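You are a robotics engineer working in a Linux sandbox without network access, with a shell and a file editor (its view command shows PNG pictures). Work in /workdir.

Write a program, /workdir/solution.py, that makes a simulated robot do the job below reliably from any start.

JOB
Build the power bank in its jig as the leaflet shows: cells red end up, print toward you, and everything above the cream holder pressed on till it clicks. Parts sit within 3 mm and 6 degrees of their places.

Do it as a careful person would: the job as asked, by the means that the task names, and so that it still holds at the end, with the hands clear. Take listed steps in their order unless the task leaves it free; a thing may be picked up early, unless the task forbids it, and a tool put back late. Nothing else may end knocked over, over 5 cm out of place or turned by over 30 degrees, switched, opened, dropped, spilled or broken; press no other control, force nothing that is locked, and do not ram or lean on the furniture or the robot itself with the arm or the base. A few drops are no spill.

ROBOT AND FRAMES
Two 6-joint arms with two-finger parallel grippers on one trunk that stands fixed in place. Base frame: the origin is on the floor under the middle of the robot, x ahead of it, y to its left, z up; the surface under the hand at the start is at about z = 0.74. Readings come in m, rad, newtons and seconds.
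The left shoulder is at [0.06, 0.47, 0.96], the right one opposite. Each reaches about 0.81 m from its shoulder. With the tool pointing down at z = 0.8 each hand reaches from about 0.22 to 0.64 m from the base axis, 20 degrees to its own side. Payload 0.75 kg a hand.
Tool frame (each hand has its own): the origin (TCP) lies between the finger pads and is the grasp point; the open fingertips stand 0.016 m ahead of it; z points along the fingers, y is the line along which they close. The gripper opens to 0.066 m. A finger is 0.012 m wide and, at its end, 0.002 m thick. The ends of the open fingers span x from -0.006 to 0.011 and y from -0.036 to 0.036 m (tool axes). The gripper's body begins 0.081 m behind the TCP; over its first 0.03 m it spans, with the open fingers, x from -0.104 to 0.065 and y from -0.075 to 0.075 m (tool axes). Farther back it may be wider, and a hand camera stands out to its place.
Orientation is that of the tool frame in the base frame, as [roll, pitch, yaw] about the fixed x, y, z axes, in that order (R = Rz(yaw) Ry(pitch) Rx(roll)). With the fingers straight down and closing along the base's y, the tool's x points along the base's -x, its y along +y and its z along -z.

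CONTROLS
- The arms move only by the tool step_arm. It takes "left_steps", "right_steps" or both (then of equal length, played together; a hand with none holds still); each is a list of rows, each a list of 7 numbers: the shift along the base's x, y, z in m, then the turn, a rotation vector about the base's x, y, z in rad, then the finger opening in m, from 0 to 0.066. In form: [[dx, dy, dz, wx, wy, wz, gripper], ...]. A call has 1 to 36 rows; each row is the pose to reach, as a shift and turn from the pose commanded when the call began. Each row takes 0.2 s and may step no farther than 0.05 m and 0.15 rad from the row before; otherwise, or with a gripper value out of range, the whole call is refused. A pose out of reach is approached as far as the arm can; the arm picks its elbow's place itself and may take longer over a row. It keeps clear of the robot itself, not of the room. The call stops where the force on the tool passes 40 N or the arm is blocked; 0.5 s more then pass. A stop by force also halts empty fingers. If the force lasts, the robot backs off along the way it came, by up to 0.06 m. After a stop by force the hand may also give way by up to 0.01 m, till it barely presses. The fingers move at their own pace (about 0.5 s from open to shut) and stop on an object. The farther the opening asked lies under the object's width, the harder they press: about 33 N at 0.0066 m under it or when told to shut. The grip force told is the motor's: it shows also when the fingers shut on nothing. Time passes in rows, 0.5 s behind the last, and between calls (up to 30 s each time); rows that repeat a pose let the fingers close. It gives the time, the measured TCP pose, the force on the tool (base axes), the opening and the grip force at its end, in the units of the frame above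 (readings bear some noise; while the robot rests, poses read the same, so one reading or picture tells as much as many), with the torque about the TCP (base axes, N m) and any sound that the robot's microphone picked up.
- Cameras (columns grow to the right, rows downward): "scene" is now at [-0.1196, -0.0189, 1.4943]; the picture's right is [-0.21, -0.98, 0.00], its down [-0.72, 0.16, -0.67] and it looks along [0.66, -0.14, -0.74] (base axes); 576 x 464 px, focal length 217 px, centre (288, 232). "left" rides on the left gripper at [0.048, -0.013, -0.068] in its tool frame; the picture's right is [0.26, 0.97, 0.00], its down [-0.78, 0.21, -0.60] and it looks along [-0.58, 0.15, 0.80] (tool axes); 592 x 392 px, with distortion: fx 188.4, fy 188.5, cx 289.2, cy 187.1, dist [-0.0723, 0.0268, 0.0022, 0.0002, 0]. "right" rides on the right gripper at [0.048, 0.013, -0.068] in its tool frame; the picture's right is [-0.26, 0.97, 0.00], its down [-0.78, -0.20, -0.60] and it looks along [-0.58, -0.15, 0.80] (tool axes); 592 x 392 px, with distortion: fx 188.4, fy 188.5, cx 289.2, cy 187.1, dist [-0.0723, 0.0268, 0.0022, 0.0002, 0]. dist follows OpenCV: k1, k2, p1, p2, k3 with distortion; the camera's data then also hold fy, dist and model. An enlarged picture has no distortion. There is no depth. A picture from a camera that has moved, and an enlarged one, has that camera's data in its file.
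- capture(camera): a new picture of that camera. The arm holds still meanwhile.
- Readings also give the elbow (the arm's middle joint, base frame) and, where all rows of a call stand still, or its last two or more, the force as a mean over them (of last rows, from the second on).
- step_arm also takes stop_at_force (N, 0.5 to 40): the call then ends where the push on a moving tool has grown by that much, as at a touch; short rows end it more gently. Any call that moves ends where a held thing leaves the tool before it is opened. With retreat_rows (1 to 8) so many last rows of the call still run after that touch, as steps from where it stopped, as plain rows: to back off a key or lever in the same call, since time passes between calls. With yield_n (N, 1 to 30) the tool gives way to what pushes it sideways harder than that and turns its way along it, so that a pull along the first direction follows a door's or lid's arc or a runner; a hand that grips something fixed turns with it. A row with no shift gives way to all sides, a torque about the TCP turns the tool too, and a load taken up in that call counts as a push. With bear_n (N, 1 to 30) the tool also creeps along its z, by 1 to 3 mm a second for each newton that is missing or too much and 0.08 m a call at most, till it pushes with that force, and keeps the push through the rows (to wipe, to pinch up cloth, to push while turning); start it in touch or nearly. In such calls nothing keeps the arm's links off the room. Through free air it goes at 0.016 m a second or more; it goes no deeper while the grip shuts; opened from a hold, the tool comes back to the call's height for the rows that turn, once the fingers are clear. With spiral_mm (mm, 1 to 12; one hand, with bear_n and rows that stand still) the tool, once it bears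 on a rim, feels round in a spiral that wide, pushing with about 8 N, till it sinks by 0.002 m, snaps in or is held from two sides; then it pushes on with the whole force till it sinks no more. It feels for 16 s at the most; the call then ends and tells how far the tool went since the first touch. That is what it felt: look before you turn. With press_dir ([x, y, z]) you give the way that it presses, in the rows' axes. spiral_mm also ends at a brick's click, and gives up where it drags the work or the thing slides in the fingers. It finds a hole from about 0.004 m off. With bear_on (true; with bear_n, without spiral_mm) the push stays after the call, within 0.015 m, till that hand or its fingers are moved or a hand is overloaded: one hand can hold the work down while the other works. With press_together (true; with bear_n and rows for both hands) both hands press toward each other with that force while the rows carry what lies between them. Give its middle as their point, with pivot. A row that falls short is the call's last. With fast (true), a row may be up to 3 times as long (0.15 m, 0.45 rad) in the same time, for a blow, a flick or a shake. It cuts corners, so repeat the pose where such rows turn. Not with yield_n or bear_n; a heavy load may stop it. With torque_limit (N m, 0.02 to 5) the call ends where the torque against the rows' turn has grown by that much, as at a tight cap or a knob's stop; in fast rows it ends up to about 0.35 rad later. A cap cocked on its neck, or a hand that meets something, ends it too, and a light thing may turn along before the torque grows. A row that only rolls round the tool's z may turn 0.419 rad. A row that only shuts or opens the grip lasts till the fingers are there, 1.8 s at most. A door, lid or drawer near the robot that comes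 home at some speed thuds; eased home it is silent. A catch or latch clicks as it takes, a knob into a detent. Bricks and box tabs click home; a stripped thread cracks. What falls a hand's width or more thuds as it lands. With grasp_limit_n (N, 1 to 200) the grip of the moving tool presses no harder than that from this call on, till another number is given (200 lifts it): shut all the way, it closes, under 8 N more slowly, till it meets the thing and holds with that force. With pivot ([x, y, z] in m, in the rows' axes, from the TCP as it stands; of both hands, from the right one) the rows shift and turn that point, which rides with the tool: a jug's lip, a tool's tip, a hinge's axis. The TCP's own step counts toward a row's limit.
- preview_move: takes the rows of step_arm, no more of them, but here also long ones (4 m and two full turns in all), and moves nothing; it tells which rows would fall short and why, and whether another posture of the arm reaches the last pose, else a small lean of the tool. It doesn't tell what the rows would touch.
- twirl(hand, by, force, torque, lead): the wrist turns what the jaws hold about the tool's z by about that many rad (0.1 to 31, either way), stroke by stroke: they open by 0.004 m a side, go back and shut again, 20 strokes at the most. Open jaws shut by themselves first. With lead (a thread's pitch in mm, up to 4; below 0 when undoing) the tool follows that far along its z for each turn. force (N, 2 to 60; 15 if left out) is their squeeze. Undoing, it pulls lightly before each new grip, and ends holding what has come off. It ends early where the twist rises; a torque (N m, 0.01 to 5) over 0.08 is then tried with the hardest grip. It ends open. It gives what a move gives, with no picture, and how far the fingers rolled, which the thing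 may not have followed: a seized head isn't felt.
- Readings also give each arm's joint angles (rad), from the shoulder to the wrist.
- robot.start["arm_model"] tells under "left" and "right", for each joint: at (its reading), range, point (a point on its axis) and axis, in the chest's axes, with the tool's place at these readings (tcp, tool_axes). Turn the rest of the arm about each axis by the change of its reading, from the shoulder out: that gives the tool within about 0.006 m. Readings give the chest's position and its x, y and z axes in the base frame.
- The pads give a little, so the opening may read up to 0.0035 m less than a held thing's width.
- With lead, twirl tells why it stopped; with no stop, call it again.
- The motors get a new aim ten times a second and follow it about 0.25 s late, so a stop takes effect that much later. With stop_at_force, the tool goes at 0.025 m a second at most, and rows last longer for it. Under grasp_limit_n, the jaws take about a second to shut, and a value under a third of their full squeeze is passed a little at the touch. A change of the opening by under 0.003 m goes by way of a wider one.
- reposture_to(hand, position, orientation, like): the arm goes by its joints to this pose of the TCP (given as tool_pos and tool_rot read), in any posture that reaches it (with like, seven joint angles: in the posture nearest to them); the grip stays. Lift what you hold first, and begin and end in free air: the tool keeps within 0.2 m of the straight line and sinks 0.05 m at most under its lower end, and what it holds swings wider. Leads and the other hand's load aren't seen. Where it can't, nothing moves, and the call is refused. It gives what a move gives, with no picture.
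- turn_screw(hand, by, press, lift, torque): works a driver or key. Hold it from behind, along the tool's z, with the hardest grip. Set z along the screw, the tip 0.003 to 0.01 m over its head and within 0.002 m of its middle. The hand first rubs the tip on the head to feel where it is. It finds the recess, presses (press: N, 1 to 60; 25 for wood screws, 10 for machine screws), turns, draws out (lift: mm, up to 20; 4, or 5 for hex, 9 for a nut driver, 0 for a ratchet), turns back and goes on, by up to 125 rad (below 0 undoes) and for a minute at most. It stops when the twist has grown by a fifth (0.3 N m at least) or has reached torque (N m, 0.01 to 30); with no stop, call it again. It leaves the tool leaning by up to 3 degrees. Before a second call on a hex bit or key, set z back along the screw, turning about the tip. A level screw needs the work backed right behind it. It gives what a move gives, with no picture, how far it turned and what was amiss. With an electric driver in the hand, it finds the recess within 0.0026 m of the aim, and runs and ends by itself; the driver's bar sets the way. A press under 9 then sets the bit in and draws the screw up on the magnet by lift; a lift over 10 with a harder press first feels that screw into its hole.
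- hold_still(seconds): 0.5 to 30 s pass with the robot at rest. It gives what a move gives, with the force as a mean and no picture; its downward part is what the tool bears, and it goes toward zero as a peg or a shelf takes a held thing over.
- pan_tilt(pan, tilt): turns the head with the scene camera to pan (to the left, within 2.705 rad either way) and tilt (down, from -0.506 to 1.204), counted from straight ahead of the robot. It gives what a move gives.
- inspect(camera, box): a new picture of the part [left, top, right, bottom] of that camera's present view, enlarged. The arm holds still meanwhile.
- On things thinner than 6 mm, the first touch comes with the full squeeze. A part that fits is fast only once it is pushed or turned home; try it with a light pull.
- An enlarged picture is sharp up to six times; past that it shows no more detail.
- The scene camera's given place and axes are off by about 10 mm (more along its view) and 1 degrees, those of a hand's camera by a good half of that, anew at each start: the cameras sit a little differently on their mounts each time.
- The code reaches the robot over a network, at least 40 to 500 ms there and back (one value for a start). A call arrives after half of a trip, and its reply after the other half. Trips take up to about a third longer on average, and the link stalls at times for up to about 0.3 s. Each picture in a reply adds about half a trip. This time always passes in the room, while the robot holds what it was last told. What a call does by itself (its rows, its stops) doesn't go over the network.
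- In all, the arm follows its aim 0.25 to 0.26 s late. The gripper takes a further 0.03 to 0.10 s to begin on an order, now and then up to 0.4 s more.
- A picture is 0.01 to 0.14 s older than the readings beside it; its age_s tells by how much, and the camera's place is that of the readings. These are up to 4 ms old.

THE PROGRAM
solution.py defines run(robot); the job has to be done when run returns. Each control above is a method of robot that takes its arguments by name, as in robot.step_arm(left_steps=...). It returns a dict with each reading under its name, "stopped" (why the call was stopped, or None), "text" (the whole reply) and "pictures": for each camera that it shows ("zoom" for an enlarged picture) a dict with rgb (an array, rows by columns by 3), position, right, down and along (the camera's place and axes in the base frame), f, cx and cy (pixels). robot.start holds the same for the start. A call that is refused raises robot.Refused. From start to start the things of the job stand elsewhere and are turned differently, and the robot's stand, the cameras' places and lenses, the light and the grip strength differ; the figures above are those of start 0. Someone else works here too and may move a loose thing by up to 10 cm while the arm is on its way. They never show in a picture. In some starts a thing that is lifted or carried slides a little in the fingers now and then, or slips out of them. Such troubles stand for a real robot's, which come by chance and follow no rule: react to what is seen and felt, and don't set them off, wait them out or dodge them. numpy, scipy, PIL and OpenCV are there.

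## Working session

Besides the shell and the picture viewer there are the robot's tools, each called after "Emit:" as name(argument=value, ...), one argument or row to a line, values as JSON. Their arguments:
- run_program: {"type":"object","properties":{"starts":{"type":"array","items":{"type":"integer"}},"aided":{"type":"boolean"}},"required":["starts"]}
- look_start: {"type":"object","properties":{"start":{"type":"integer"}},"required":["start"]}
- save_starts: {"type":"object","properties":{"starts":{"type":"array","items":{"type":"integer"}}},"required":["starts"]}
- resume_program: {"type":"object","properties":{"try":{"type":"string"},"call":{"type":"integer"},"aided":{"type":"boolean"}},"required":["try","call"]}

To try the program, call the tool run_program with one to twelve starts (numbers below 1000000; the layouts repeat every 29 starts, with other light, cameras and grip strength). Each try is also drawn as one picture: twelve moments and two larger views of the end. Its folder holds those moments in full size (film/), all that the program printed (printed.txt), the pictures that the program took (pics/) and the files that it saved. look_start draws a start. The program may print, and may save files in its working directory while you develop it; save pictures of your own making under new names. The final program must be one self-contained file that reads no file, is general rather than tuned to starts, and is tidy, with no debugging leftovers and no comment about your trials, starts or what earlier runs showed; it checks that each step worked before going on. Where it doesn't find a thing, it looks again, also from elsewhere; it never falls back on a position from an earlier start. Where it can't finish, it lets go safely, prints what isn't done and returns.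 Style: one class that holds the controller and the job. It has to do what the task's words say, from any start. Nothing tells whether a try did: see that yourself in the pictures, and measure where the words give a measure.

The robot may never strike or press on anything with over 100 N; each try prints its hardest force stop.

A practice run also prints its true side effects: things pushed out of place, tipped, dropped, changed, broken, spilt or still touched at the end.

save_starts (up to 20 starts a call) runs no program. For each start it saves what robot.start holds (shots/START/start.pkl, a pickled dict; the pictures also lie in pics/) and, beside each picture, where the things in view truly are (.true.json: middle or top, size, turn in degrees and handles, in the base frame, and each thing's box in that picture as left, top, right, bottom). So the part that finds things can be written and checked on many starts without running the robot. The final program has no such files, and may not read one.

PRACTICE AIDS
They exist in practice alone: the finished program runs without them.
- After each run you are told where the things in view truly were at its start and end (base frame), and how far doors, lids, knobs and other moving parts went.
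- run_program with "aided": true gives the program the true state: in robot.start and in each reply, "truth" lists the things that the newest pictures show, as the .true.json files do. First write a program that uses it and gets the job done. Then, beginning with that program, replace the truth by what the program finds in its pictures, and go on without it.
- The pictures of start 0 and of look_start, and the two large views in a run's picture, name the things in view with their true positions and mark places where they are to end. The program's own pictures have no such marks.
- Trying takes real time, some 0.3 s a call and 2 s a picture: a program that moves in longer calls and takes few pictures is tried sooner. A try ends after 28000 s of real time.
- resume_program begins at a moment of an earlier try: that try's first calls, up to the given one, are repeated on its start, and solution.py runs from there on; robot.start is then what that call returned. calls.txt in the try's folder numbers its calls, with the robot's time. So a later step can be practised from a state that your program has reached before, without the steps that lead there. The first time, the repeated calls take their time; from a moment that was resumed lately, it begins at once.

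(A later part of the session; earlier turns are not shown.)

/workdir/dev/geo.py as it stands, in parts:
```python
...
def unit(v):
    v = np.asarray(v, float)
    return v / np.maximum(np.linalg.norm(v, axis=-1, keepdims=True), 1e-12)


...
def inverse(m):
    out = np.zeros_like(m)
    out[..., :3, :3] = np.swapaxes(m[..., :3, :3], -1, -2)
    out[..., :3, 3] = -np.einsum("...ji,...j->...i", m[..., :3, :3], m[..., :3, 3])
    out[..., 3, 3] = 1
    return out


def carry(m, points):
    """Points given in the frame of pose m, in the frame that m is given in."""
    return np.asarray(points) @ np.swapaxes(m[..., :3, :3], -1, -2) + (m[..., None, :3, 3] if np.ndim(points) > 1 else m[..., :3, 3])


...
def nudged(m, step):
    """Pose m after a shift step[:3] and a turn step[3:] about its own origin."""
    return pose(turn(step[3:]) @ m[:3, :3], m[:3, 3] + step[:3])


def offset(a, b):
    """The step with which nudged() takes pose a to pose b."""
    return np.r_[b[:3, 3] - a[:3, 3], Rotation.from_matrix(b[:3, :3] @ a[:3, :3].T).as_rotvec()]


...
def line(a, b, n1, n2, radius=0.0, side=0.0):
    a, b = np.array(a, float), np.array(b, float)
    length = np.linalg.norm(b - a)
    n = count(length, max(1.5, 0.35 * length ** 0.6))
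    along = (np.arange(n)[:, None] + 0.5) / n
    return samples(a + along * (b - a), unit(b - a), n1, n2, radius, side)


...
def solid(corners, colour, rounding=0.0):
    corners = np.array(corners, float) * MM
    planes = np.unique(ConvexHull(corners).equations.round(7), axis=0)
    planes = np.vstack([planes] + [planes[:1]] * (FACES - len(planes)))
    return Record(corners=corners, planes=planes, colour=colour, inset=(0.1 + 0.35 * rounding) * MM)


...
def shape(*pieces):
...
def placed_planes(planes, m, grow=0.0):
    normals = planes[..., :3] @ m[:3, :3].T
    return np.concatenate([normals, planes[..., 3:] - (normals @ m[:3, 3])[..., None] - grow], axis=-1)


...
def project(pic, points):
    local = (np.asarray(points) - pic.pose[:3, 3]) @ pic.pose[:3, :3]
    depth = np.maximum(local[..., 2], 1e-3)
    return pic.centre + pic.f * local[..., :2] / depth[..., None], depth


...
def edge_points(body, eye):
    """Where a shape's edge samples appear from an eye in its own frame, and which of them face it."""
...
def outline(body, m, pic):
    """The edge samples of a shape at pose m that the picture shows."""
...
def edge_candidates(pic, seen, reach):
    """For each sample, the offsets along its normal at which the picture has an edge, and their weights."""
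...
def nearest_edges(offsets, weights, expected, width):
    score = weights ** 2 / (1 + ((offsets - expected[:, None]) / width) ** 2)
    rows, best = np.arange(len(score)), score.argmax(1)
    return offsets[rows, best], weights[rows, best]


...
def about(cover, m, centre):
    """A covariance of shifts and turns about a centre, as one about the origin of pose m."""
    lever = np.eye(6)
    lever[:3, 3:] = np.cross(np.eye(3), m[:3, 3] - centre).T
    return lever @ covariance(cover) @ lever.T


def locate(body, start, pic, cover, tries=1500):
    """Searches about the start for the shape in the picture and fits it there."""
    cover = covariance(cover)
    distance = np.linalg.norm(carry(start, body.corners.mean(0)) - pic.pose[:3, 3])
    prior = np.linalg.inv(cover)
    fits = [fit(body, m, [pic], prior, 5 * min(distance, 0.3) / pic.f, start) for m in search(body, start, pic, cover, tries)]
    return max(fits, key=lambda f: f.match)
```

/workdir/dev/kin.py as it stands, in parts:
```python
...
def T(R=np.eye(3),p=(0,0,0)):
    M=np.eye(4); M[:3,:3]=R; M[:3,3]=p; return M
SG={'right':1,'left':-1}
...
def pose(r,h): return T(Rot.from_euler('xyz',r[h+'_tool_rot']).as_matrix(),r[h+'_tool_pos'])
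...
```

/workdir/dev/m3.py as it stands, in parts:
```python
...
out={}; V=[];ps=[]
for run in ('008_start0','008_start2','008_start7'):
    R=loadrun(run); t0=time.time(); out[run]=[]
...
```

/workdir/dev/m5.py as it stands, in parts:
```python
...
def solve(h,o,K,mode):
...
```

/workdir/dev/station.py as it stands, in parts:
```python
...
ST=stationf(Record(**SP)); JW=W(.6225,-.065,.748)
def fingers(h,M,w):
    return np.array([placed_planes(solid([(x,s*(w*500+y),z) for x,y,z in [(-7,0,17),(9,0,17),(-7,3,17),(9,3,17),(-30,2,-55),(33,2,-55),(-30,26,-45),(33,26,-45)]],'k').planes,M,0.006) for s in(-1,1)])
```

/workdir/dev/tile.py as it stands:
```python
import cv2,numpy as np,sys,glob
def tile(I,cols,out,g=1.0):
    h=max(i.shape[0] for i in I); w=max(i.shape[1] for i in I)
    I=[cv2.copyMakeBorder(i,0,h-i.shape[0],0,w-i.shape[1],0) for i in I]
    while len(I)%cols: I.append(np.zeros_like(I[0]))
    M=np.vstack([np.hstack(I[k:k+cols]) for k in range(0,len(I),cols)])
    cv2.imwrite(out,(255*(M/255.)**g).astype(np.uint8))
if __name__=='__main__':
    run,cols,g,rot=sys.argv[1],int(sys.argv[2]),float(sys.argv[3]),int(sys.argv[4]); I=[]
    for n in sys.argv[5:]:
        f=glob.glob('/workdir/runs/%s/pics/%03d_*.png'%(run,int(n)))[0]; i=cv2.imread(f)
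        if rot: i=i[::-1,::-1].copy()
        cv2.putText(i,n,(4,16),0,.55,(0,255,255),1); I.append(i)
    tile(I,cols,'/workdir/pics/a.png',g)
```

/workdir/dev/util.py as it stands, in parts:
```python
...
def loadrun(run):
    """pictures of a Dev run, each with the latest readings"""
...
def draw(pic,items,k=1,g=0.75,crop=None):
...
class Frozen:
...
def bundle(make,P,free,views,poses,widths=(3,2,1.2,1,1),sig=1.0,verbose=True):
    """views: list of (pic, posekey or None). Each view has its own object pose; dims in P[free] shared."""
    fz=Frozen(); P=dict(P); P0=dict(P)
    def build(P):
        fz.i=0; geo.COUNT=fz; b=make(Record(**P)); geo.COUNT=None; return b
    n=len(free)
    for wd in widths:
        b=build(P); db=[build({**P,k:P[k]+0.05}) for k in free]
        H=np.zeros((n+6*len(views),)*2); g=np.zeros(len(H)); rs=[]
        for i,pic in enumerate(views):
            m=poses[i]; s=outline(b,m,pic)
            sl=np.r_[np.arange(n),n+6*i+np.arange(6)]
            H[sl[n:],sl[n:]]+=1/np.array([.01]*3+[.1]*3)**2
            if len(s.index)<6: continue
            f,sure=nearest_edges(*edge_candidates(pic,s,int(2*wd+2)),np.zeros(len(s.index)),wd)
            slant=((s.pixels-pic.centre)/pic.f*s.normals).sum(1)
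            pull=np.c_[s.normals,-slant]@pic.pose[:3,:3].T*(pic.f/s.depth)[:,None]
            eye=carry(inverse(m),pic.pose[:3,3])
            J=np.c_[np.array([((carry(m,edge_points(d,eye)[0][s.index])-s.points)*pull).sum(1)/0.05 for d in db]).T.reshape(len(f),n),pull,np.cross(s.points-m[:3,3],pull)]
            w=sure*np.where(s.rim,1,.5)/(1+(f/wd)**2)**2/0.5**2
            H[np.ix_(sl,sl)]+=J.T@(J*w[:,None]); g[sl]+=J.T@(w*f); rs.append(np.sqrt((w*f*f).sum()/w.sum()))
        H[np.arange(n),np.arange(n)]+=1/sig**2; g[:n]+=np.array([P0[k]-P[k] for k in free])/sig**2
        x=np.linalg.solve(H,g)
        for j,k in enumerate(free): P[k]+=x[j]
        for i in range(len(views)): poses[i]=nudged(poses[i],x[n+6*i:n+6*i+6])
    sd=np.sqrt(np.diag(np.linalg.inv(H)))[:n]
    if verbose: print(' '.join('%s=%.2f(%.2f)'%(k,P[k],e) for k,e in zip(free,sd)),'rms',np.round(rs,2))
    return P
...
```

View /workdir/pics/a.png

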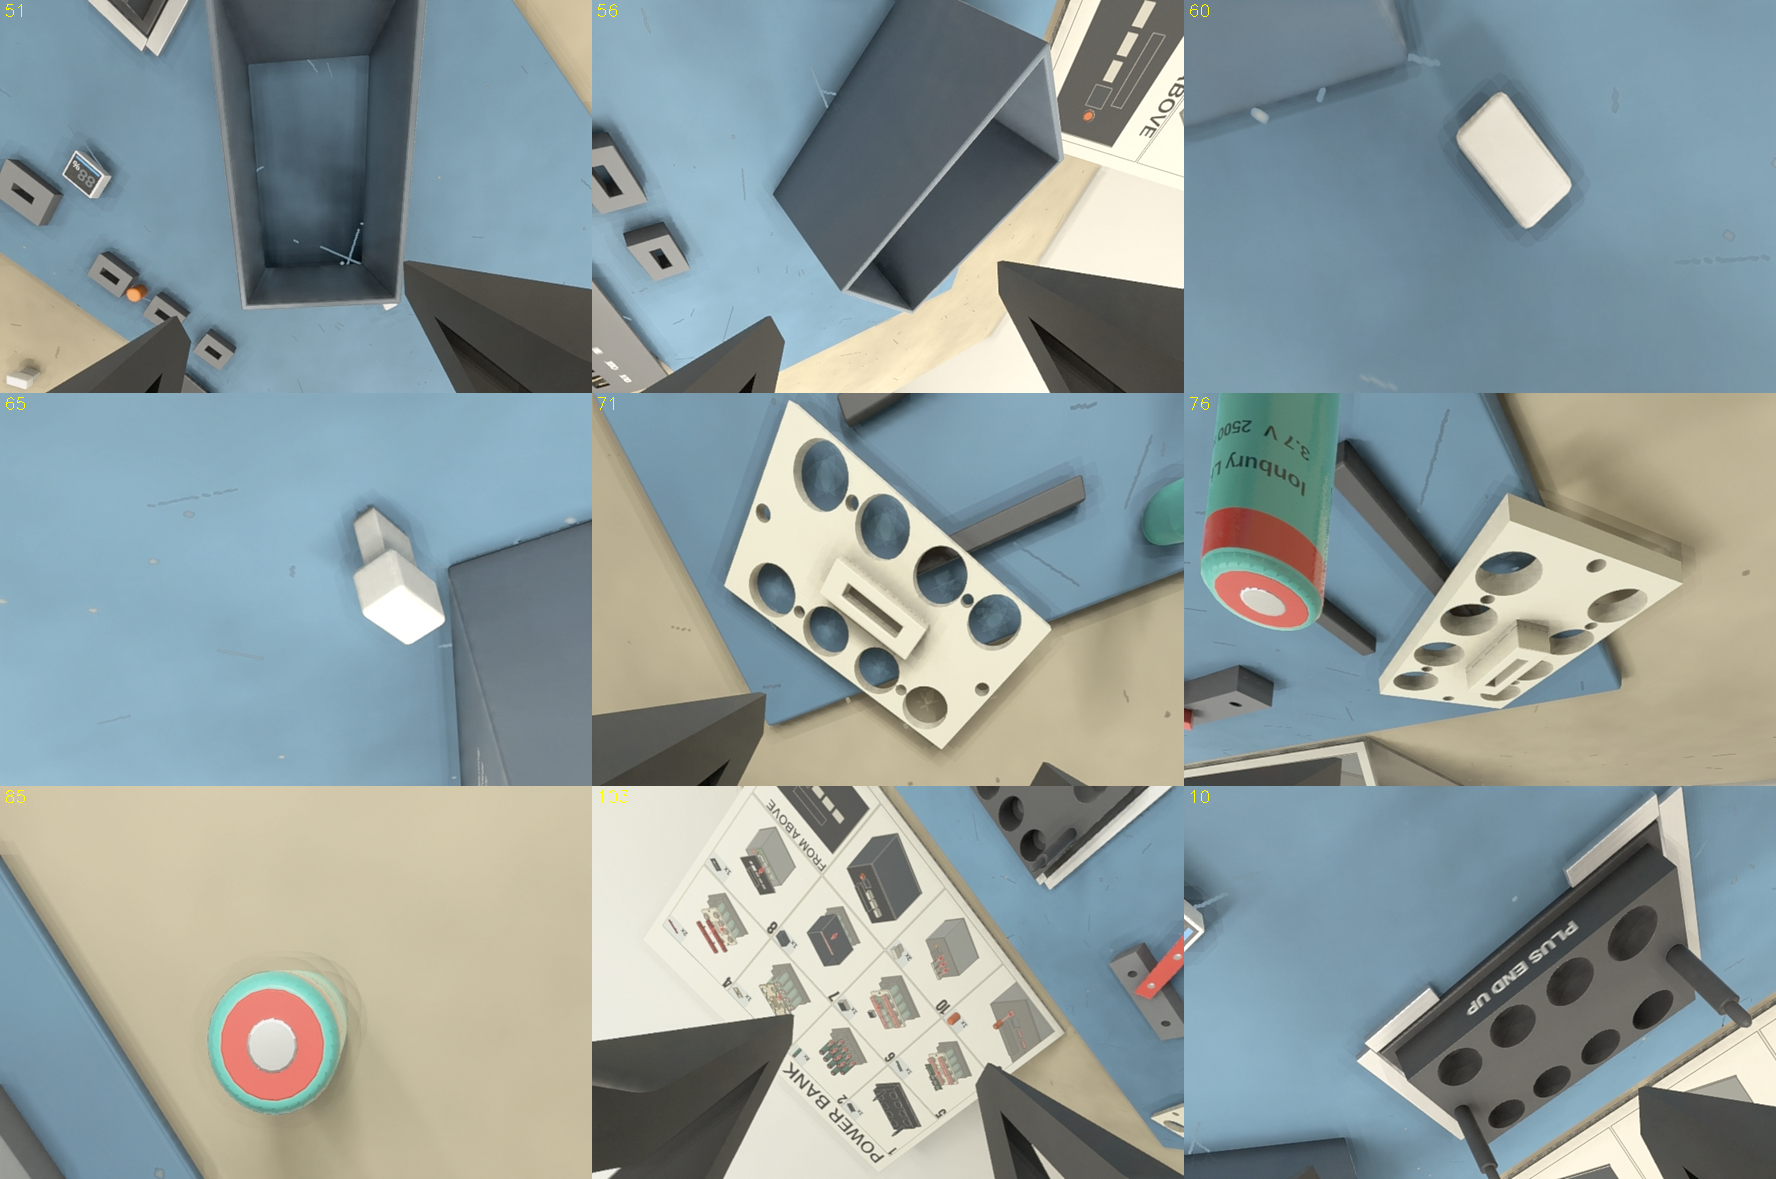

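```bash
cd /workdir/dev; export OMP_NUM_THREADS=1; cat > t4.py <<'E'
from station import *
for run in ('008_start0',):
    R=loadrun(run)
    ks=[k for k,p in R.items() if p.zoom]
    print([(k,R[k].cam,round(R[k].f),R[k].read[R[k].cam+'_gripper_width']) for k in ks])
    I=[]
    for h in ('right','left'):
        kk=[k for k in ks if R[k].cam==h][:4]
        for k in kk: I.append(R[k].rgb[...,::-1])
    tile([cv2.resize(i,None,fx=1.5,fy=1.5,interpolation=cv2.INTER_CUBIC) for i in I[:4]],2,'/workdir/pics/a.png',.5)
E
python3 t4.py
```

```text
[(4, 'right', 180, 0.0659), (7, 'right', 360, 0.0399), (9, 'right', 360, 0.0199), (11, 'right', 360, 0.0058), (93, 'right', 287, 0.0657), (107, 'right', 287, 0.0657), (122, 'right', 287, 0.0657), (137, 'right', 287, 0.0657), (144, 'right', 287, 0.0657), (147, 'right', 287, 0.0657), (151, 'right', 287, 0.0657), (154, 'right', 287, 0.0657), (157, 'right', 287, 0.0657), (161, 'right', 287, 0.0657), (167, 'left', 180, 0.066), (169, 'left', 360, 0.0401), (171, 'left', 360, 0.0199), (173, 'left', 360, 0.0062)]
```

View /workdir/pics/a.png

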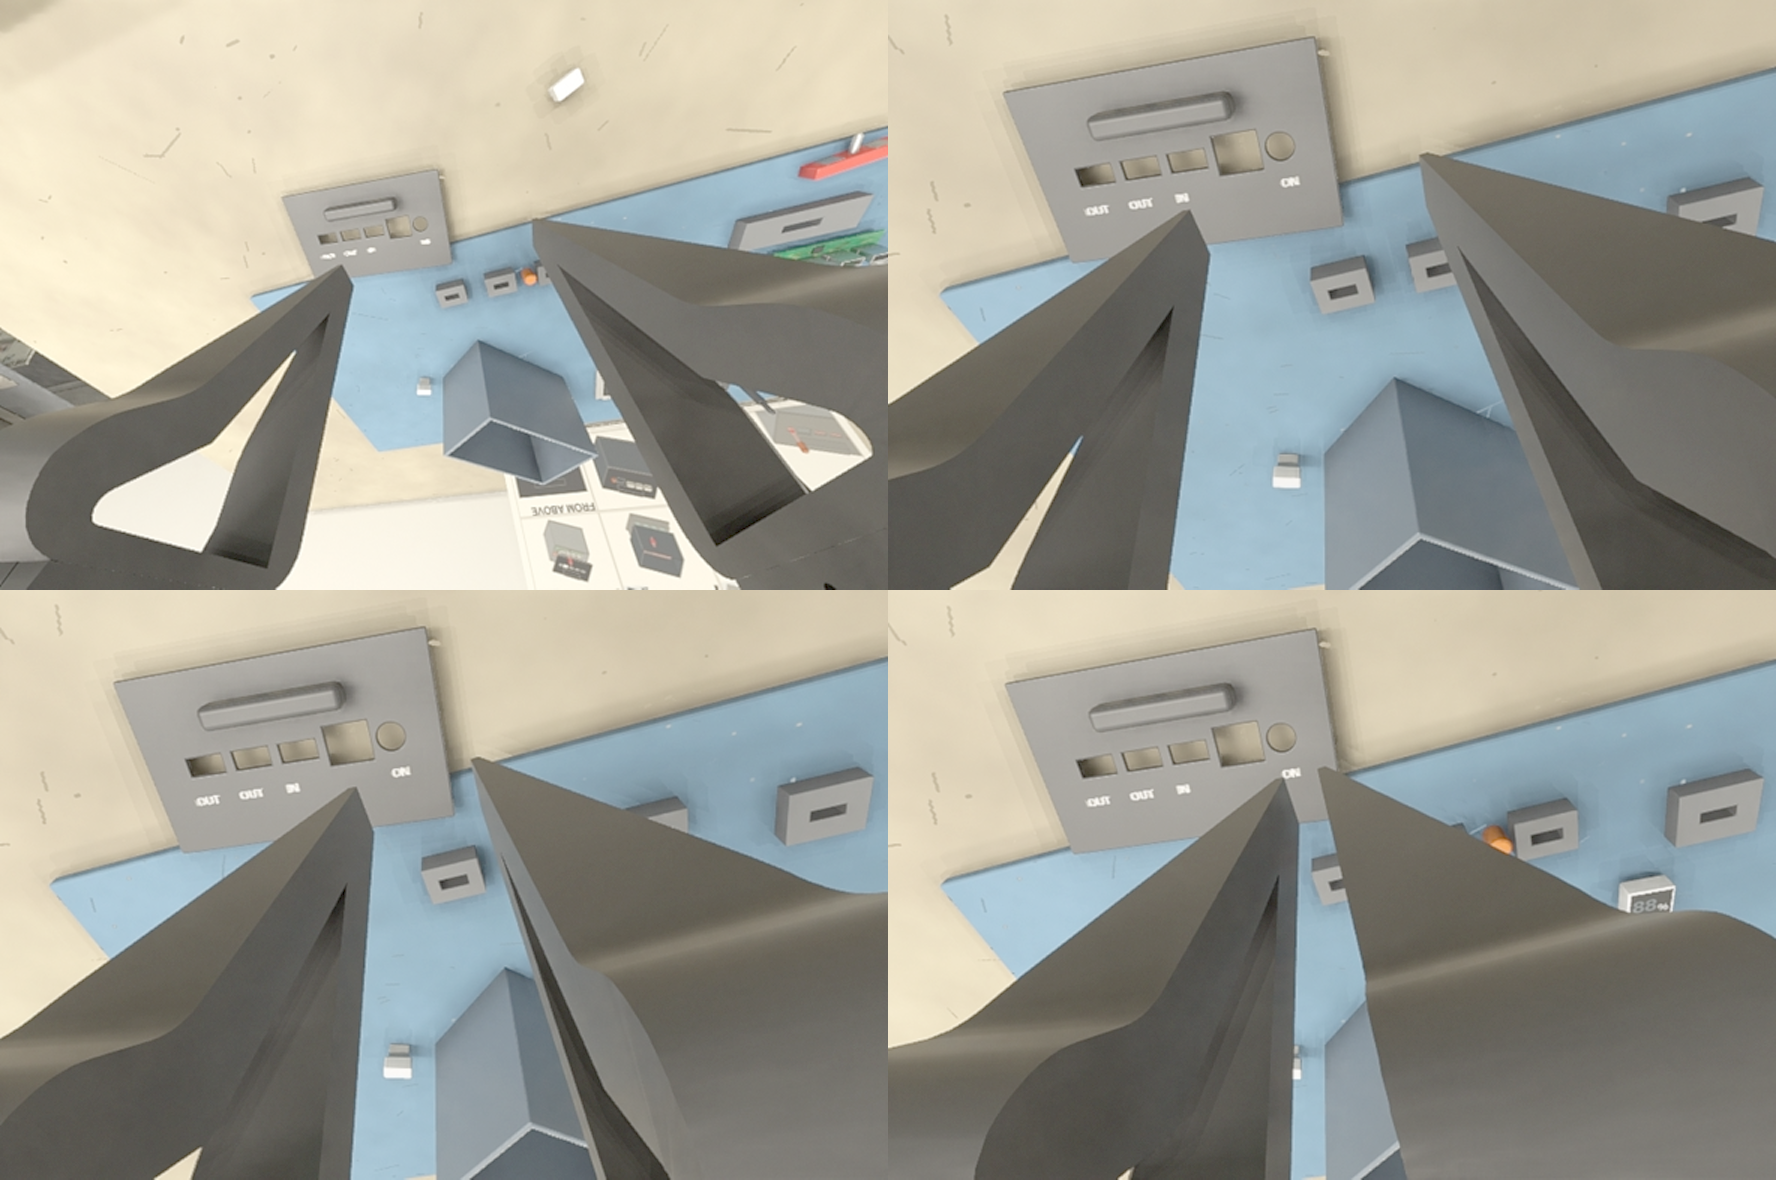

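```bash
cd /workdir/dev; export OMP_NUM_THREADS=1; cat > f1.py <<'E'
from station import *
import kin
from scipy.optimize import least_squares
def KT(h):
    s=kin.SG[h]; return pose(Rotation.from_matrix(np.array([[-.2557*s,.9668,0],[-.776,-.2052*s,-.5964],[-.5766,-.1526*s,.8027]]).T).as_matrix(),[.0475,.0127*s,-.068])
G=[]
for run in ('008_start0','008_start2','008_start7'):
    R=loadrun(run)
    for h in('right','left'):
        kk=[k for k,p in R.items() if p.zoom and p.cam==h][:4]; g=[]
        for k in kk:
            p=R[k]; p.pose=KT(h); p.w=p.read[h+'_gripper_width']; p.maps={}; g.append(p)
        G.append(g)
pickle.dump(G,open('fing.pkl','wb'))
g=G[0]
# hand-picked corners: (picture, side, name, u, v) in the 1.5x mosaic
pts=[(0,-1,'a',352,287),(0,-1,'b',346,265),(0,1,'a',534,245),(0,1,'b',534,219),(1,-1,'a',1209-888,255),(1,-1,'b',1190-888,210),(1,1,'a',1426-888,199),(1,1,'b',1420-888,156),
(2,-1,'a',373,829-590),(2,-1,'b',356,788-590),(2,1,'b',472,759-590),(3,-1,'a',1299-888,822-590),(3,-1,'b',1286-888,779-590),(3,1,'b',1318-888,769-590),
(0,-1,'k',150,405),(0,1,'k',690,303),(1,-1,'k',962-888,462),(1,1,'k',1610-888,345),(2,-1,'k',180,1035-590),(2,1,'k',578,963-590),(3,-1,'k',1135-888,1020-590),(3,1,'k',1366-888,985-590),
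(0,-1,'h',330,312),(0,1,'h',557,265),(1,-1,'h',1174-888,306),(1,1,'h',1457-888,246),(2,-1,'h',347,883-590),(3,-1,'h',1279-888,875-590),
(0,-1,'c',268,568),(0,1,'c',717,545),
(1,1,'o',1431-888,153),(2,1,'o',480,757-590),(0,1,'o',546,220),(3,1,'o',1326-888,767-590)]
names='abkhco'
def res(x):
    m=nudged(np.eye(4),x[:6]); r=[]
    for i,s,n,u,v in pts:
        P=x[6+3*names.index(n):][:3]*MM; P=np.array([P[0],s*(P[1]+g[i].w/2),P[2]])
        r+=list(project(g[i],carry(m,P))[0]-(np.array([u,v])+.5)/1.5+.5)
    return np.r_[r,x[:6]/np.array([.005]*3+[.01]*3),(x[8]-16)/.3]
f=least_squares(res,np.r_[np.zeros(6),-5,0,16,7,0,16,20,5,-30,0,0,0,-10,5,-50,7,2,16.])
print((f.x[:6]*1e3).round(1),f.x[6:].reshape(-1,3).round(1),f.fun.round(1))
E
python3 f1.py
```

```text
[ 0.  -0.3 -1.7 11.8 -0.   7.3] [[ -4.    0.3  16. ]
 [  4.7   0.5  17.1]
 [ 17.8   5.3 -41.3]
 [ -0.9   2.1  -2.3]
 [-20.6   7.7 -56.9]
 [  8.8   2.1   9.2]] [  0.8  -1.8  -1.8  -0.6  -1.8  -0.3  -2.9   0.8  -0.6  -2.2   0.4  -0.
  -0.9   3.   -1.4   0.4  -1.1   0.9  -0.1  -0.3  -0.2   0.8  -1.8   0.1
  -2.5  -0.4   1.1   0.4  23.5  -6.    5.2   1.5 -10.7   2.    3.6   1.1
  -5.1  -0.1  -2.2   0.4   7.2  -0.2  -2.8  -2.3   0.2   0.1  -0.6  -0.1
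  -0.1   0.   -0.1   0.5  -0.3   0.2  -0.3  -0.6   0.2   2.4  -0.1  -1.9
   1.8  -0.3   0.6   0.5  -2.6  -1.9  -1.    0.8   0.   -0.1  -0.3   1.2
  -0.    0.7  -0. ]
```

```bash
cd /workdir/dev; export OMP_NUM_THREADS=1; cat > f2.py <<'E'
from station import *
G=pickle.load(open('fing.pkl','rb'))
def finger(p,w):
    out=[]
    for s in(-1,1):
        f=lambda x,y,z:(x,s*(y+w*500),z)
        a0,a1,b0,b1,c0,c1=f(p.ax,p.y0,16),f(p.ax1,p.y1,-30),f(p.bx,p.y0b,16),f(p.bx1,p.y1b,-30),f(p.cx,p.cy,16),f(p.cx1,p.cy1,-30)
        inner=unit([0,-s,-.1]); up=unit([1,0,.3]); dn=unit([-1,0,.25]); outer=unit([0,s,.35])
        out+=[line(a0,a1,inner,dn),line(b0,b1,inner,up),line(c0,c1,up,outer),line(a0,b0,inner,Z),solid([a0,a1,b0,b1,c0,c1,f(p.ax,p.cy,16),f(p.ax1,p.cy1,-30)],'k',.5)]
    return shape(out)
P=dict(ax=-4,ax1=-14.5,y0=0.3,y1=5,bx=4.9,bx1=16,y0b=.3,y1b=5,cx=5,cy=2,cx1=16,cy1=18)
poses=[np.eye(4) for g in G]
fz=Frozen()
def build(P,w):
    fz.i=0; geo.COUNT=fz; b=finger(Record(**P),w); geo.COUNT=None; return b
for i,g in enumerate(G):
    poses[i]=locate(build(P,g[1].w),np.eye(4),g[1],about([.005]*3+[.012]*3,np.eye(4),g[0].pose[:3,3]),3000).pose
free=list(P); n=len(free); P0=dict(P)
for wd in (8,8,6,4,3,2,1.2,1,1,1):
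    H=np.zeros((n+6*len(G),)*2); gr=np.zeros(len(H)); rs=[]
    for i,g in enumerate(G):
        m=poses[i]; sl=np.r_[np.arange(n),n+6*i+np.arange(6)]
        I=np.linalg.inv(about([.005]*3+[.008]*3,np.eye(4),g[0].pose[:3,3])); H[np.ix_(sl[n:],sl[n:])]+=I; gr[sl[n:]]+=I@offset(m,np.eye(4))
        for pic in g:
            b=build(P,pic.w); db=[build({**P,k:P[k]+.05},pic.w) for k in free]; s=outline(b,m,pic)
            f,sure=nearest_edges(*edge_candidates(pic,s,int(2*wd+2)),np.zeros(len(s.index)),wd)
            slant=((s.pixels-pic.centre)/pic.f*s.normals).sum(1)
            pull=np.c_[s.normals,-slant]@pic.pose[:3,:3].T*(pic.f/s.depth)[:,None]; eye=carry(inverse(m),pic.pose[:3,3])
            J=np.c_[np.array([((carry(m,edge_points(d,eye)[0][s.index])-s.points)*pull).sum(1)/0.05 for d in db]).T,pull,np.cross(s.points-m[:3,3],pull)]
            w=sure*np.where(s.rim,1,.5)/(1+(f/wd)**2)**2/0.5**2
            H[np.ix_(sl,sl)]+=J.T@(J*w[:,None]); gr[sl]+=J.T@(w*f); rs.append(np.sqrt((w*f*f).sum()/w.sum()))
    H[np.arange(n),np.arange(n)]+=1/3**2; gr[:n]+=np.array([P0[k]-P[k] for k in free])/3**2
    x=np.linalg.solve(H,gr)
    for j,k in enumerate(free): P[k]+=x[j]
    for i in range(len(G)): poses[i]=nudged(poses[i],x[n+6*i:n+6*i+6])
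sd=np.sqrt(np.diag(np.linalg.inv(H)))
print(' '.join('%s=%.2f(%.2f)'%(k,P[k],e) for k,e in zip(free,sd)),'rms',np.round(rs,2))
for m,g in zip(poses,G): print((offset(np.eye(4),m)*1e3).round(1), 'cam in cam axes',(offset(np.eye(4),inverse(g[0].pose)@inverse(m)@g[0].pose)*1e3).round(1))
tile([draw(p,[(build(P,p.w),poses[i])],1.5,.5) for i in(0,3) for p in G[i][:3:2]],2,'/workdir/pics/a.png')
E
python3 f2.py; python3 m5.py | grep ' 0 cost'
```

```text
ax=-2.77(1.06) ax1=-19.06(1.06) y0=-0.11(0.03) y1=4.44(0.04) bx=7.17(1.06) bx1=15.73(1.05) y0b=-0.03(0.02) y1b=4.95(0.04) cx=6.98(1.06) cy=1.94(0.09) cx1=16.15(1.05) cy1=22.23(0.10) rms [0.18 0.19 0.17 0.25 0.19 0.19 0.24 0.35 0.25 0.3  0.22 0.23 0.2  0.18
 0.21 0.28 0.21 0.19 0.29 0.43 0.17 0.21 0.27 0.49]
[-0.8 -0.2 -3.3  1.3  1.6  2.6] cam in cam axes [-0.3 -2.8  2.2 -1.2  2.9 -1.1]
[-1.1  1.5  0.7  7.1 -2.6  8.1] cam in cam axes [-2.1 -0.7 -1.4  0.7 10.9 -2. ]
[-1.9  1.2 12.2  0.8  0.   5.8] cam in cam axes [ -2.    6.  -10.7   0.2   4.   -4.2]
[ 3.9 -1.1 -8.3 -2.1  1.1 -5. ] cam in cam axes [ 0.4 -1.7  9.1 -0.6 -4.8  2.7]
[ 2.6 -2.5  9.3  0.9  0.5  1.2] cam in cam axes [ 3.   7.1 -6.4 -0.3  1.5 -0.4]
[-0.7  1.  -2.3  7.6 -2.3  7.9] cam in cam axes [-1.7 -2.1  1.3  0.3 11.1 -1.6]
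008_start0 right 0 cost 43 rms [0.7 0.5 0.3 1.4 3.  0.7] [[-11.6, -1.7, 6.7, 44.5, 17.3, -3.9], [0.1, -3.8, 0.9, -3.5, -0.7, 1.9], [4.5, -3.3, 0.6, 3.2, -1.2, -0.0], [0.0, -0.0, -0.0, 0.0, -0.0, 0.0], [0.0, -0.0, 0.0, 0.0, -0.0, 0.0], [-0.0, -0.0, 0.0, -0.0, 0.0, 0.0]]
008_start0 left 0 cost 44 rms [0.6 0.6 0.6 1.6 2.  1.3] [[-10.1, -1.6, -5.1, 30.4, -33.8, -15.1], [-1.1, -1.0, -2.9, -0.8, 4.9, 2.8], [-7.6, 1.6, 0.3, -3.8, 6.9, 0.0], [0.0, -0.0, -0.0, -0.0, 0.0, -0.0], [0.0, -0.0, -0.0, -0.0, -0.0, -0.0], [-0.0, 0.0, -0.0, -0.0, -0.0, -0.0]]
008_start2 right 0 cost 39 rms [0.5 0.5 0.9 2.2 1.4 1. ] [[-6.2, -2.7, 3.4, 20.4, 20.7, -39.2], [-1.2, 4.9, -11.1, -1.3, -0.4, -1.9], [4.2, -0.4, -0.6, 3.1, -0.4, -0.0], [0.0, -0.0, -0.0, 0.0, -0.0, -0.0], [0.0, -0.0, 0.0, -0.0, -0.0, -0.0], [0.0, -0.0, 0.0, -0.0, 0.0, -0.0]]
008_start2 left 0 cost 24 rms [0.5 0.5 0.8 1.5 2.  0.9] [[-6.3, 3.5, -5.2, 17.7, 19.2, -3.4], [0.8, -2.5, 7.8, -3.4, -3.0, -2.5], [1.6, 1.4, -0.3, -1.1, 1.4, 0.0], [0.0, -0.0, -0.0, -0.0, 0.0, -0.0], [0.0, 0.0, -0.0, -0.0, 0.0, -0.0], [-0.0, -0.0, 0.0, 0.0, -0.0, -0.0]]
008_start7 right 0 cost 98 rms [1.8 0.6 1.1 1.9 6.3 1.2] [[-5.2, -8.4, 9.5, 22.9, 37.7, 33.7], [3.3, 5.5, -7.0, -3.1, -1.6, 0.2], [9.3, -2.4, -0.1, 3.3, 3.5, -0.0], [0.0, -0.0, -0.0, 0.0, -0.0, 0.0], [0.0, -0.0, 0.0, 0.0, -0.0, 0.0], [-0.0, 0.0, -0.0, -0.0, 0.0, 0.0]]
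008_start7 left 0 cost 34 rms [0.7 0.7 0.9 1.7 2.6 1.3] [[-8.1, 0.4, -8.6, 28.1, 1.2, -35.5], [-0.5, -2.6, -0.1, -1.3, 3.5, 3.9], [-2.3, 2.1, -1.1, -2.2, 3.9, 0.0], [0.0, -0.0, 0.0, 0.0, -0.0, -0.0], [0.0, 0.0, -0.0, -0.0, 0.0, 0.0], [0.0, 0.0, -0.0, -0.0, -0.0, -0.0]]
```

View /workdir/pics/a.png

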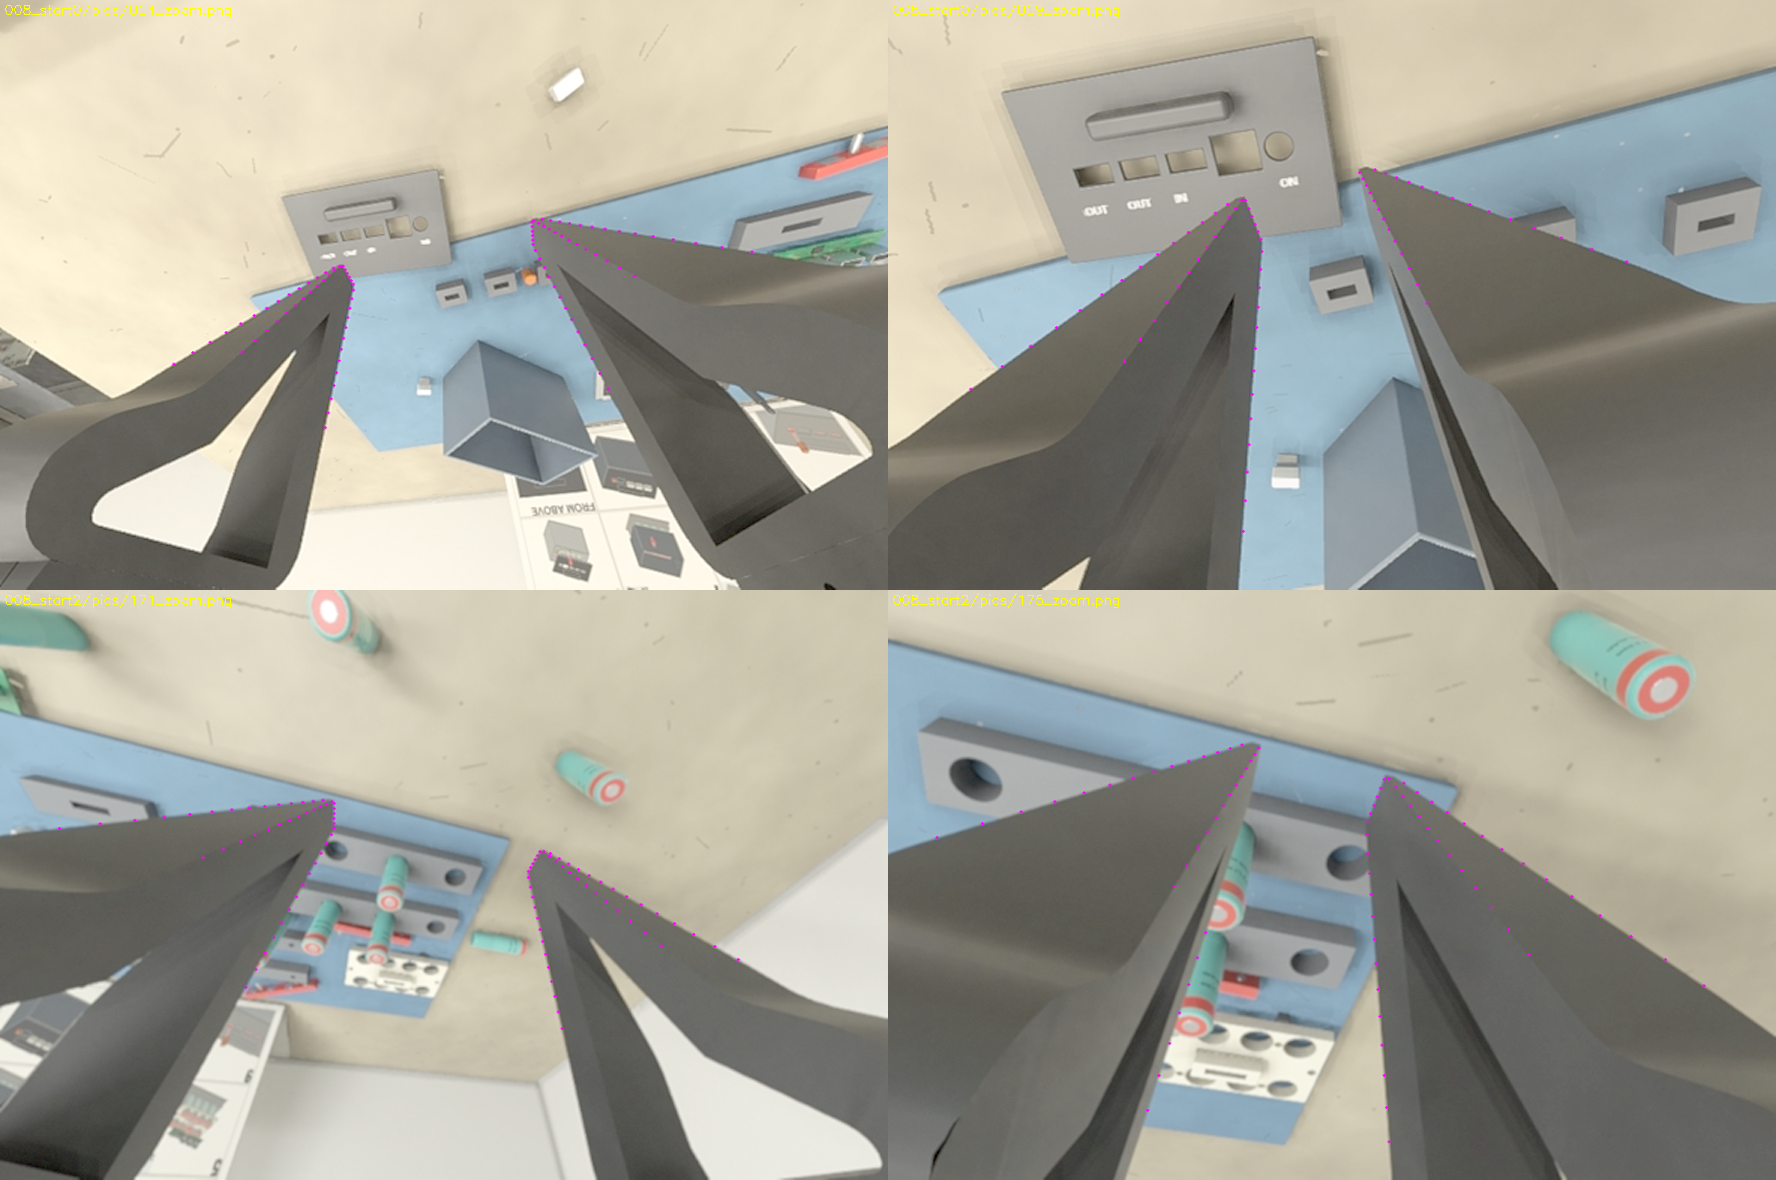

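```bash
cd /workdir/dev; export OMP_NUM_THREADS=1
cat > t5.py <<'E'
import json,glob
T={}
for f in glob.glob('/workdir/shots/0/pics/*.true.json'):
    d=json.load(open(f)); 
    print(f, type(d), str(d)[:700])
E
python3 t5.py; ls /workdir/runs/007_start0 | head -20; cat e2.py
```

```text
/workdir/shots/0/pics/000_scene.true.json <class 'dict'> {'time_s': 0.0, 'things': [{'name': 'teal battery cell', 'centre': [0.448, 0.295, 0.78], 'size': [0.018, 0.018, 0.065], 'yaw': 90.0, 'tilt': 0, 'foot_top_z': [0.748, 0.813], 'box': [171, 258, 180, 269]}, {'name': 'teal battery cell', 'centre': [0.448, 0.243, 0.78], 'size': [0.018, 0.018, 0.065], 'yaw': 130.0, 'tilt': 0, 'foot_top_z': [0.748, 0.813], 'box': [185, 256, 194, 267]}, {'name': 'teal battery cell', 'centre': [0.448, 0.191, 0.78], 'size': [0.018, 0.018, 0.065], 'yaw': 170.0, 'tilt': 0, 'foot_top_z': [0.748, 0.813], 'box': [199, 254, 207, 265]}, {'name': 'teal battery cell', 'centre': [0.374, 0.163, 0.772], 'size': [0.018, 0.018, 0.065], 'yaw': 9.0, 'tilt': 0, 'foot_top_z': [0.74, 0.
/workdir/shots/0/pics/000_right.true.json <class 'dict'> {'time_s': 0.0, 'things': [{'name': 'teal battery cell', 'centre': [0.448, 0.295, 0.78], 'size': [0.018, 0.018, 0.065], 'yaw': 90.0, 'tilt': 0, 'foot_top_z': [0.748, 0.813], 'box': [474, 136, 509, 155]}, {'name': 'teal battery cell', 'centre': [0.448, 0.243, 0.78], 'size': [0.018, 0.018, 0.065], 'yaw': 130.0, 'tilt': 0, 'foot_top_z': [0.748, 0.813], 'box': [446, 142, 476, 161]}, {'name': 'teal battery cell', 'centre': [0.448, 0.191, 0.78], 'size': [0.018, 0.018, 0.065], 'yaw': 170.0, 'tilt': 0, 'foot_top_z': [0.748, 0.813], 'box': [419, 147, 441, 157]}, {'name': 'teal battery cell', 'centre': [0.374, 0.163, 0.772], 'size': [0.018, 0.018, 0.065], 'yaw': 9.0, 'tilt': 0, 'foot_top_z': [0.74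, 0.
/workdir/shots/0/pics/000_left.true.json <class 'dict'> {'time_s': 0.0, 'things': [{'name': 'teal battery cell', 'centre': [0.448, 0.295, 0.78], 'size': [0.018, 0.018, 0.065], 'yaw': 90.0, 'tilt': 0, 'foot_top_z': [0.748, 0.813], 'box': [296, 129, 306, 146]}, {'name': 'teal battery cell', 'centre': [0.448, 0.243, 0.78], 'size': [0.018, 0.018, 0.065], 'yaw': 130.0, 'tilt': 0, 'foot_top_z': [0.748, 0.813], 'box': [271, 123, 281, 140]}, {'name': 'teal battery cell', 'centre': [0.448, 0.191, 0.78], 'size': [0.018, 0.018, 0.065], 'yaw': 170.0, 'tilt': 0, 'foot_top_z': [0.748, 0.813], 'box': [244, 117, 258, 134]}, {'name': 'teal battery cell', 'centre': [0.374, 0.163, 0.772], 'size': [0.018, 0.018, 0.065], 'yaw': 9.0, 'tilt': 0, 'foot_top_z': [0.74, 0.
calls.txt
film
film.png
log.pkl
pics
printed.txt
solution.py
def run(robot):
    import os,socket,time
    print(os.cpu_count(),socket.gethostname(),os.getcwd())
    D=Dev(robot)
    D.go('left',T(tool(0,0),(0.33,0.52,1.1)))
    J=(0.615,-0.065,0.775)
    for X,az,zen,dist,k in [(J,200,15,.2,2.4),(J,180,45,.22,2.6),(J,260,45,.22,2.4),((.5,.022,.76),200,8,.17,2.8),((.5,.022,.76),180,50,.19,3),((.501,-.138,.756),200,5,.16,6),((.501,-.138,.756),200,55,.2,6),
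        ((.453,-.2,.755),180,5,.16,4),((.453,-.2,.755),180,55,.2,5),((.41,.046,.754),180,5,.17,2.8),((.41,.046,.754),180,55,.2,3),((.376,-.318,.755),180,5,.18,2.1),((.376,-.318,.755),0,50,.2,2.4),((.376,-.318,.755),90,55,.2,2.6),
        ((.594,-.244,.8),180,5,.21,1.8),((.594,-.244,.8),135,50,.22,1.8),((.575,-.335,.757),180,5,.2,6),((.575,-.335,.757),225,55,.22,6)]:
        view(D,'right',X,az,zen,dist,k)
    D.go('right',T(tool(0,0),(0.33,-0.52,1.1)))
    for X,az,zen,dist,k in [((.653,.305,.762),180,8,.18,2.3),((.653,.305,.762),150,55,.2,2.6),((.599,.088,.76),150,10,.17,2.4),((.599,.088,.76),125,55,.2,3),((.374,.163,.775),180,5,.17,5),((.374,.163,.775),180,58,.2,3.5),
        ((.48,.22,.76),180,5,.25,1.6),((.535,.07,.757),180,50,.2,6),((.75,-.05,.87),170,60,.3,1.6)]:
        view(D,'left',X,az,zen,dist,k)
    D.save()
```

```bash
cd /workdir/dev; export OMP_NUM_THREADS=1; cat > d1.py <<'E'
from station import *
import kin
R=loadrun('007_start0')
for k,p in R.items():
    if not p.zoom:
        p.blockers=fingers(p.cam,rpose(p.read,p.cam),.066)
        r=locate(ST,JW,p,about([.008]*3+[.035]*3,JW,p.pose[:3,3]),4000); corr=JW@inverse(r.pose); m=r.match
    else: p.blockers=fingers(p.cam,rpose(p.read,p.cam),.066)
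    p.pose=corr@p.told; p.maps={}
    p.blockers=np.array([placed_planes(b,corr) for b in p.blockers])
    if p.zoom: print(k,round(m,2),end='; ')
pickle.dump({k:p for k,p in R.items() if p.zoom},open('r7.pkl','wb'))
T={}
for f in glob.glob('/workdir/shots/0/pics/*.true.json'):
    for t in json.load(open(f))['things']: T[(t['name'],tuple(t['centre']))]=t
for t in T.values():
    if 'cell' not in t['name'] or 'holder' in t['name']: print({k:v for k,v in t.items() if k!='box'})
E
python3 d1.py; python3 tile.py 007_start0 3 0.7 0 $(python3 -c "
import pickle,sys
from station import *
R=pickle.load(open('r7.pkl','rb')); print(*[k for k in R if 15<k<36])")
```

```text
5 0.8; 10 0.86; 15 0.71; 19 0.76; 24 0.74; 28 0.72; 33 0.62; 37 0.76; 42 0.85; 47 0.73; 51 0.82; 56 0.79; 60 0.84; 65 0.74; 71 0.48; 76 0.53; 80 0.67; 85 0.68; 89 0.51; 94 0.67; 98 0.65; 103 0.79; {'name': 'cream cell holder', 'centre': [0.653, 0.305, 0.762], 'size': [0.114, 0.066, 0.017], 'yaw': 123.0, 'tilt': 9, 'foot_top_z': [0.748, 0.775]}
{'name': 'red contact rail', 'centre': [0.599, 0.088, 0.76], 'size': [0.1, 0.012, 0.021], 'yaw': -146.0, 'tilt': 0, 'foot_top_z': [0.75, 0.771]}
{'name': 'red contact rail', 'centre': [0.41, 0.046, 0.754], 'size': [0.1, 0.012, 0.021], 'yaw': 97.0, 'tilt': 90, 'foot_top_z': [0.748, 0.76]}
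{'name': 'green charge board', 'centre': [0.5, 0.022, 0.76], 'size': [0.096, 0.027, 0.025], 'yaw': -90.0, 'tilt': 0, 'foot_top_z': [0.748, 0.773]}
{'name': 'white charge display', 'centre': [0.501, -0.138, 0.756], 'size': [0.02, 0.018, 0.016], 'yaw': 88.0, 'tilt': 0, 'foot_top_z': [0.748, 0.763]}
{'name': 'grey case shell', 'centre': [0.594, -0.244, 0.792], 'size': [0.124, 0.076, 0.088], 'yaw': 44.0, 'tilt': 0, 'foot_top_z': [0.748, 0.836]}
{'name': 'black case lid', 'centre': [0.376, -0.318, 0.755], 'size': [0.124, 0.076, 0.022], 'yaw': 83.0, 'tilt': 6, 'foot_top_z': [0.739, 0.771]}
{'name': 'orange button cap', 'centre': [0.453, -0.2, 0.755], 'size': [0.01, 0.01, 0.014], 'yaw': -141.0, 'tilt': 0, 'foot_top_z': [0.748, 0.762]}
```

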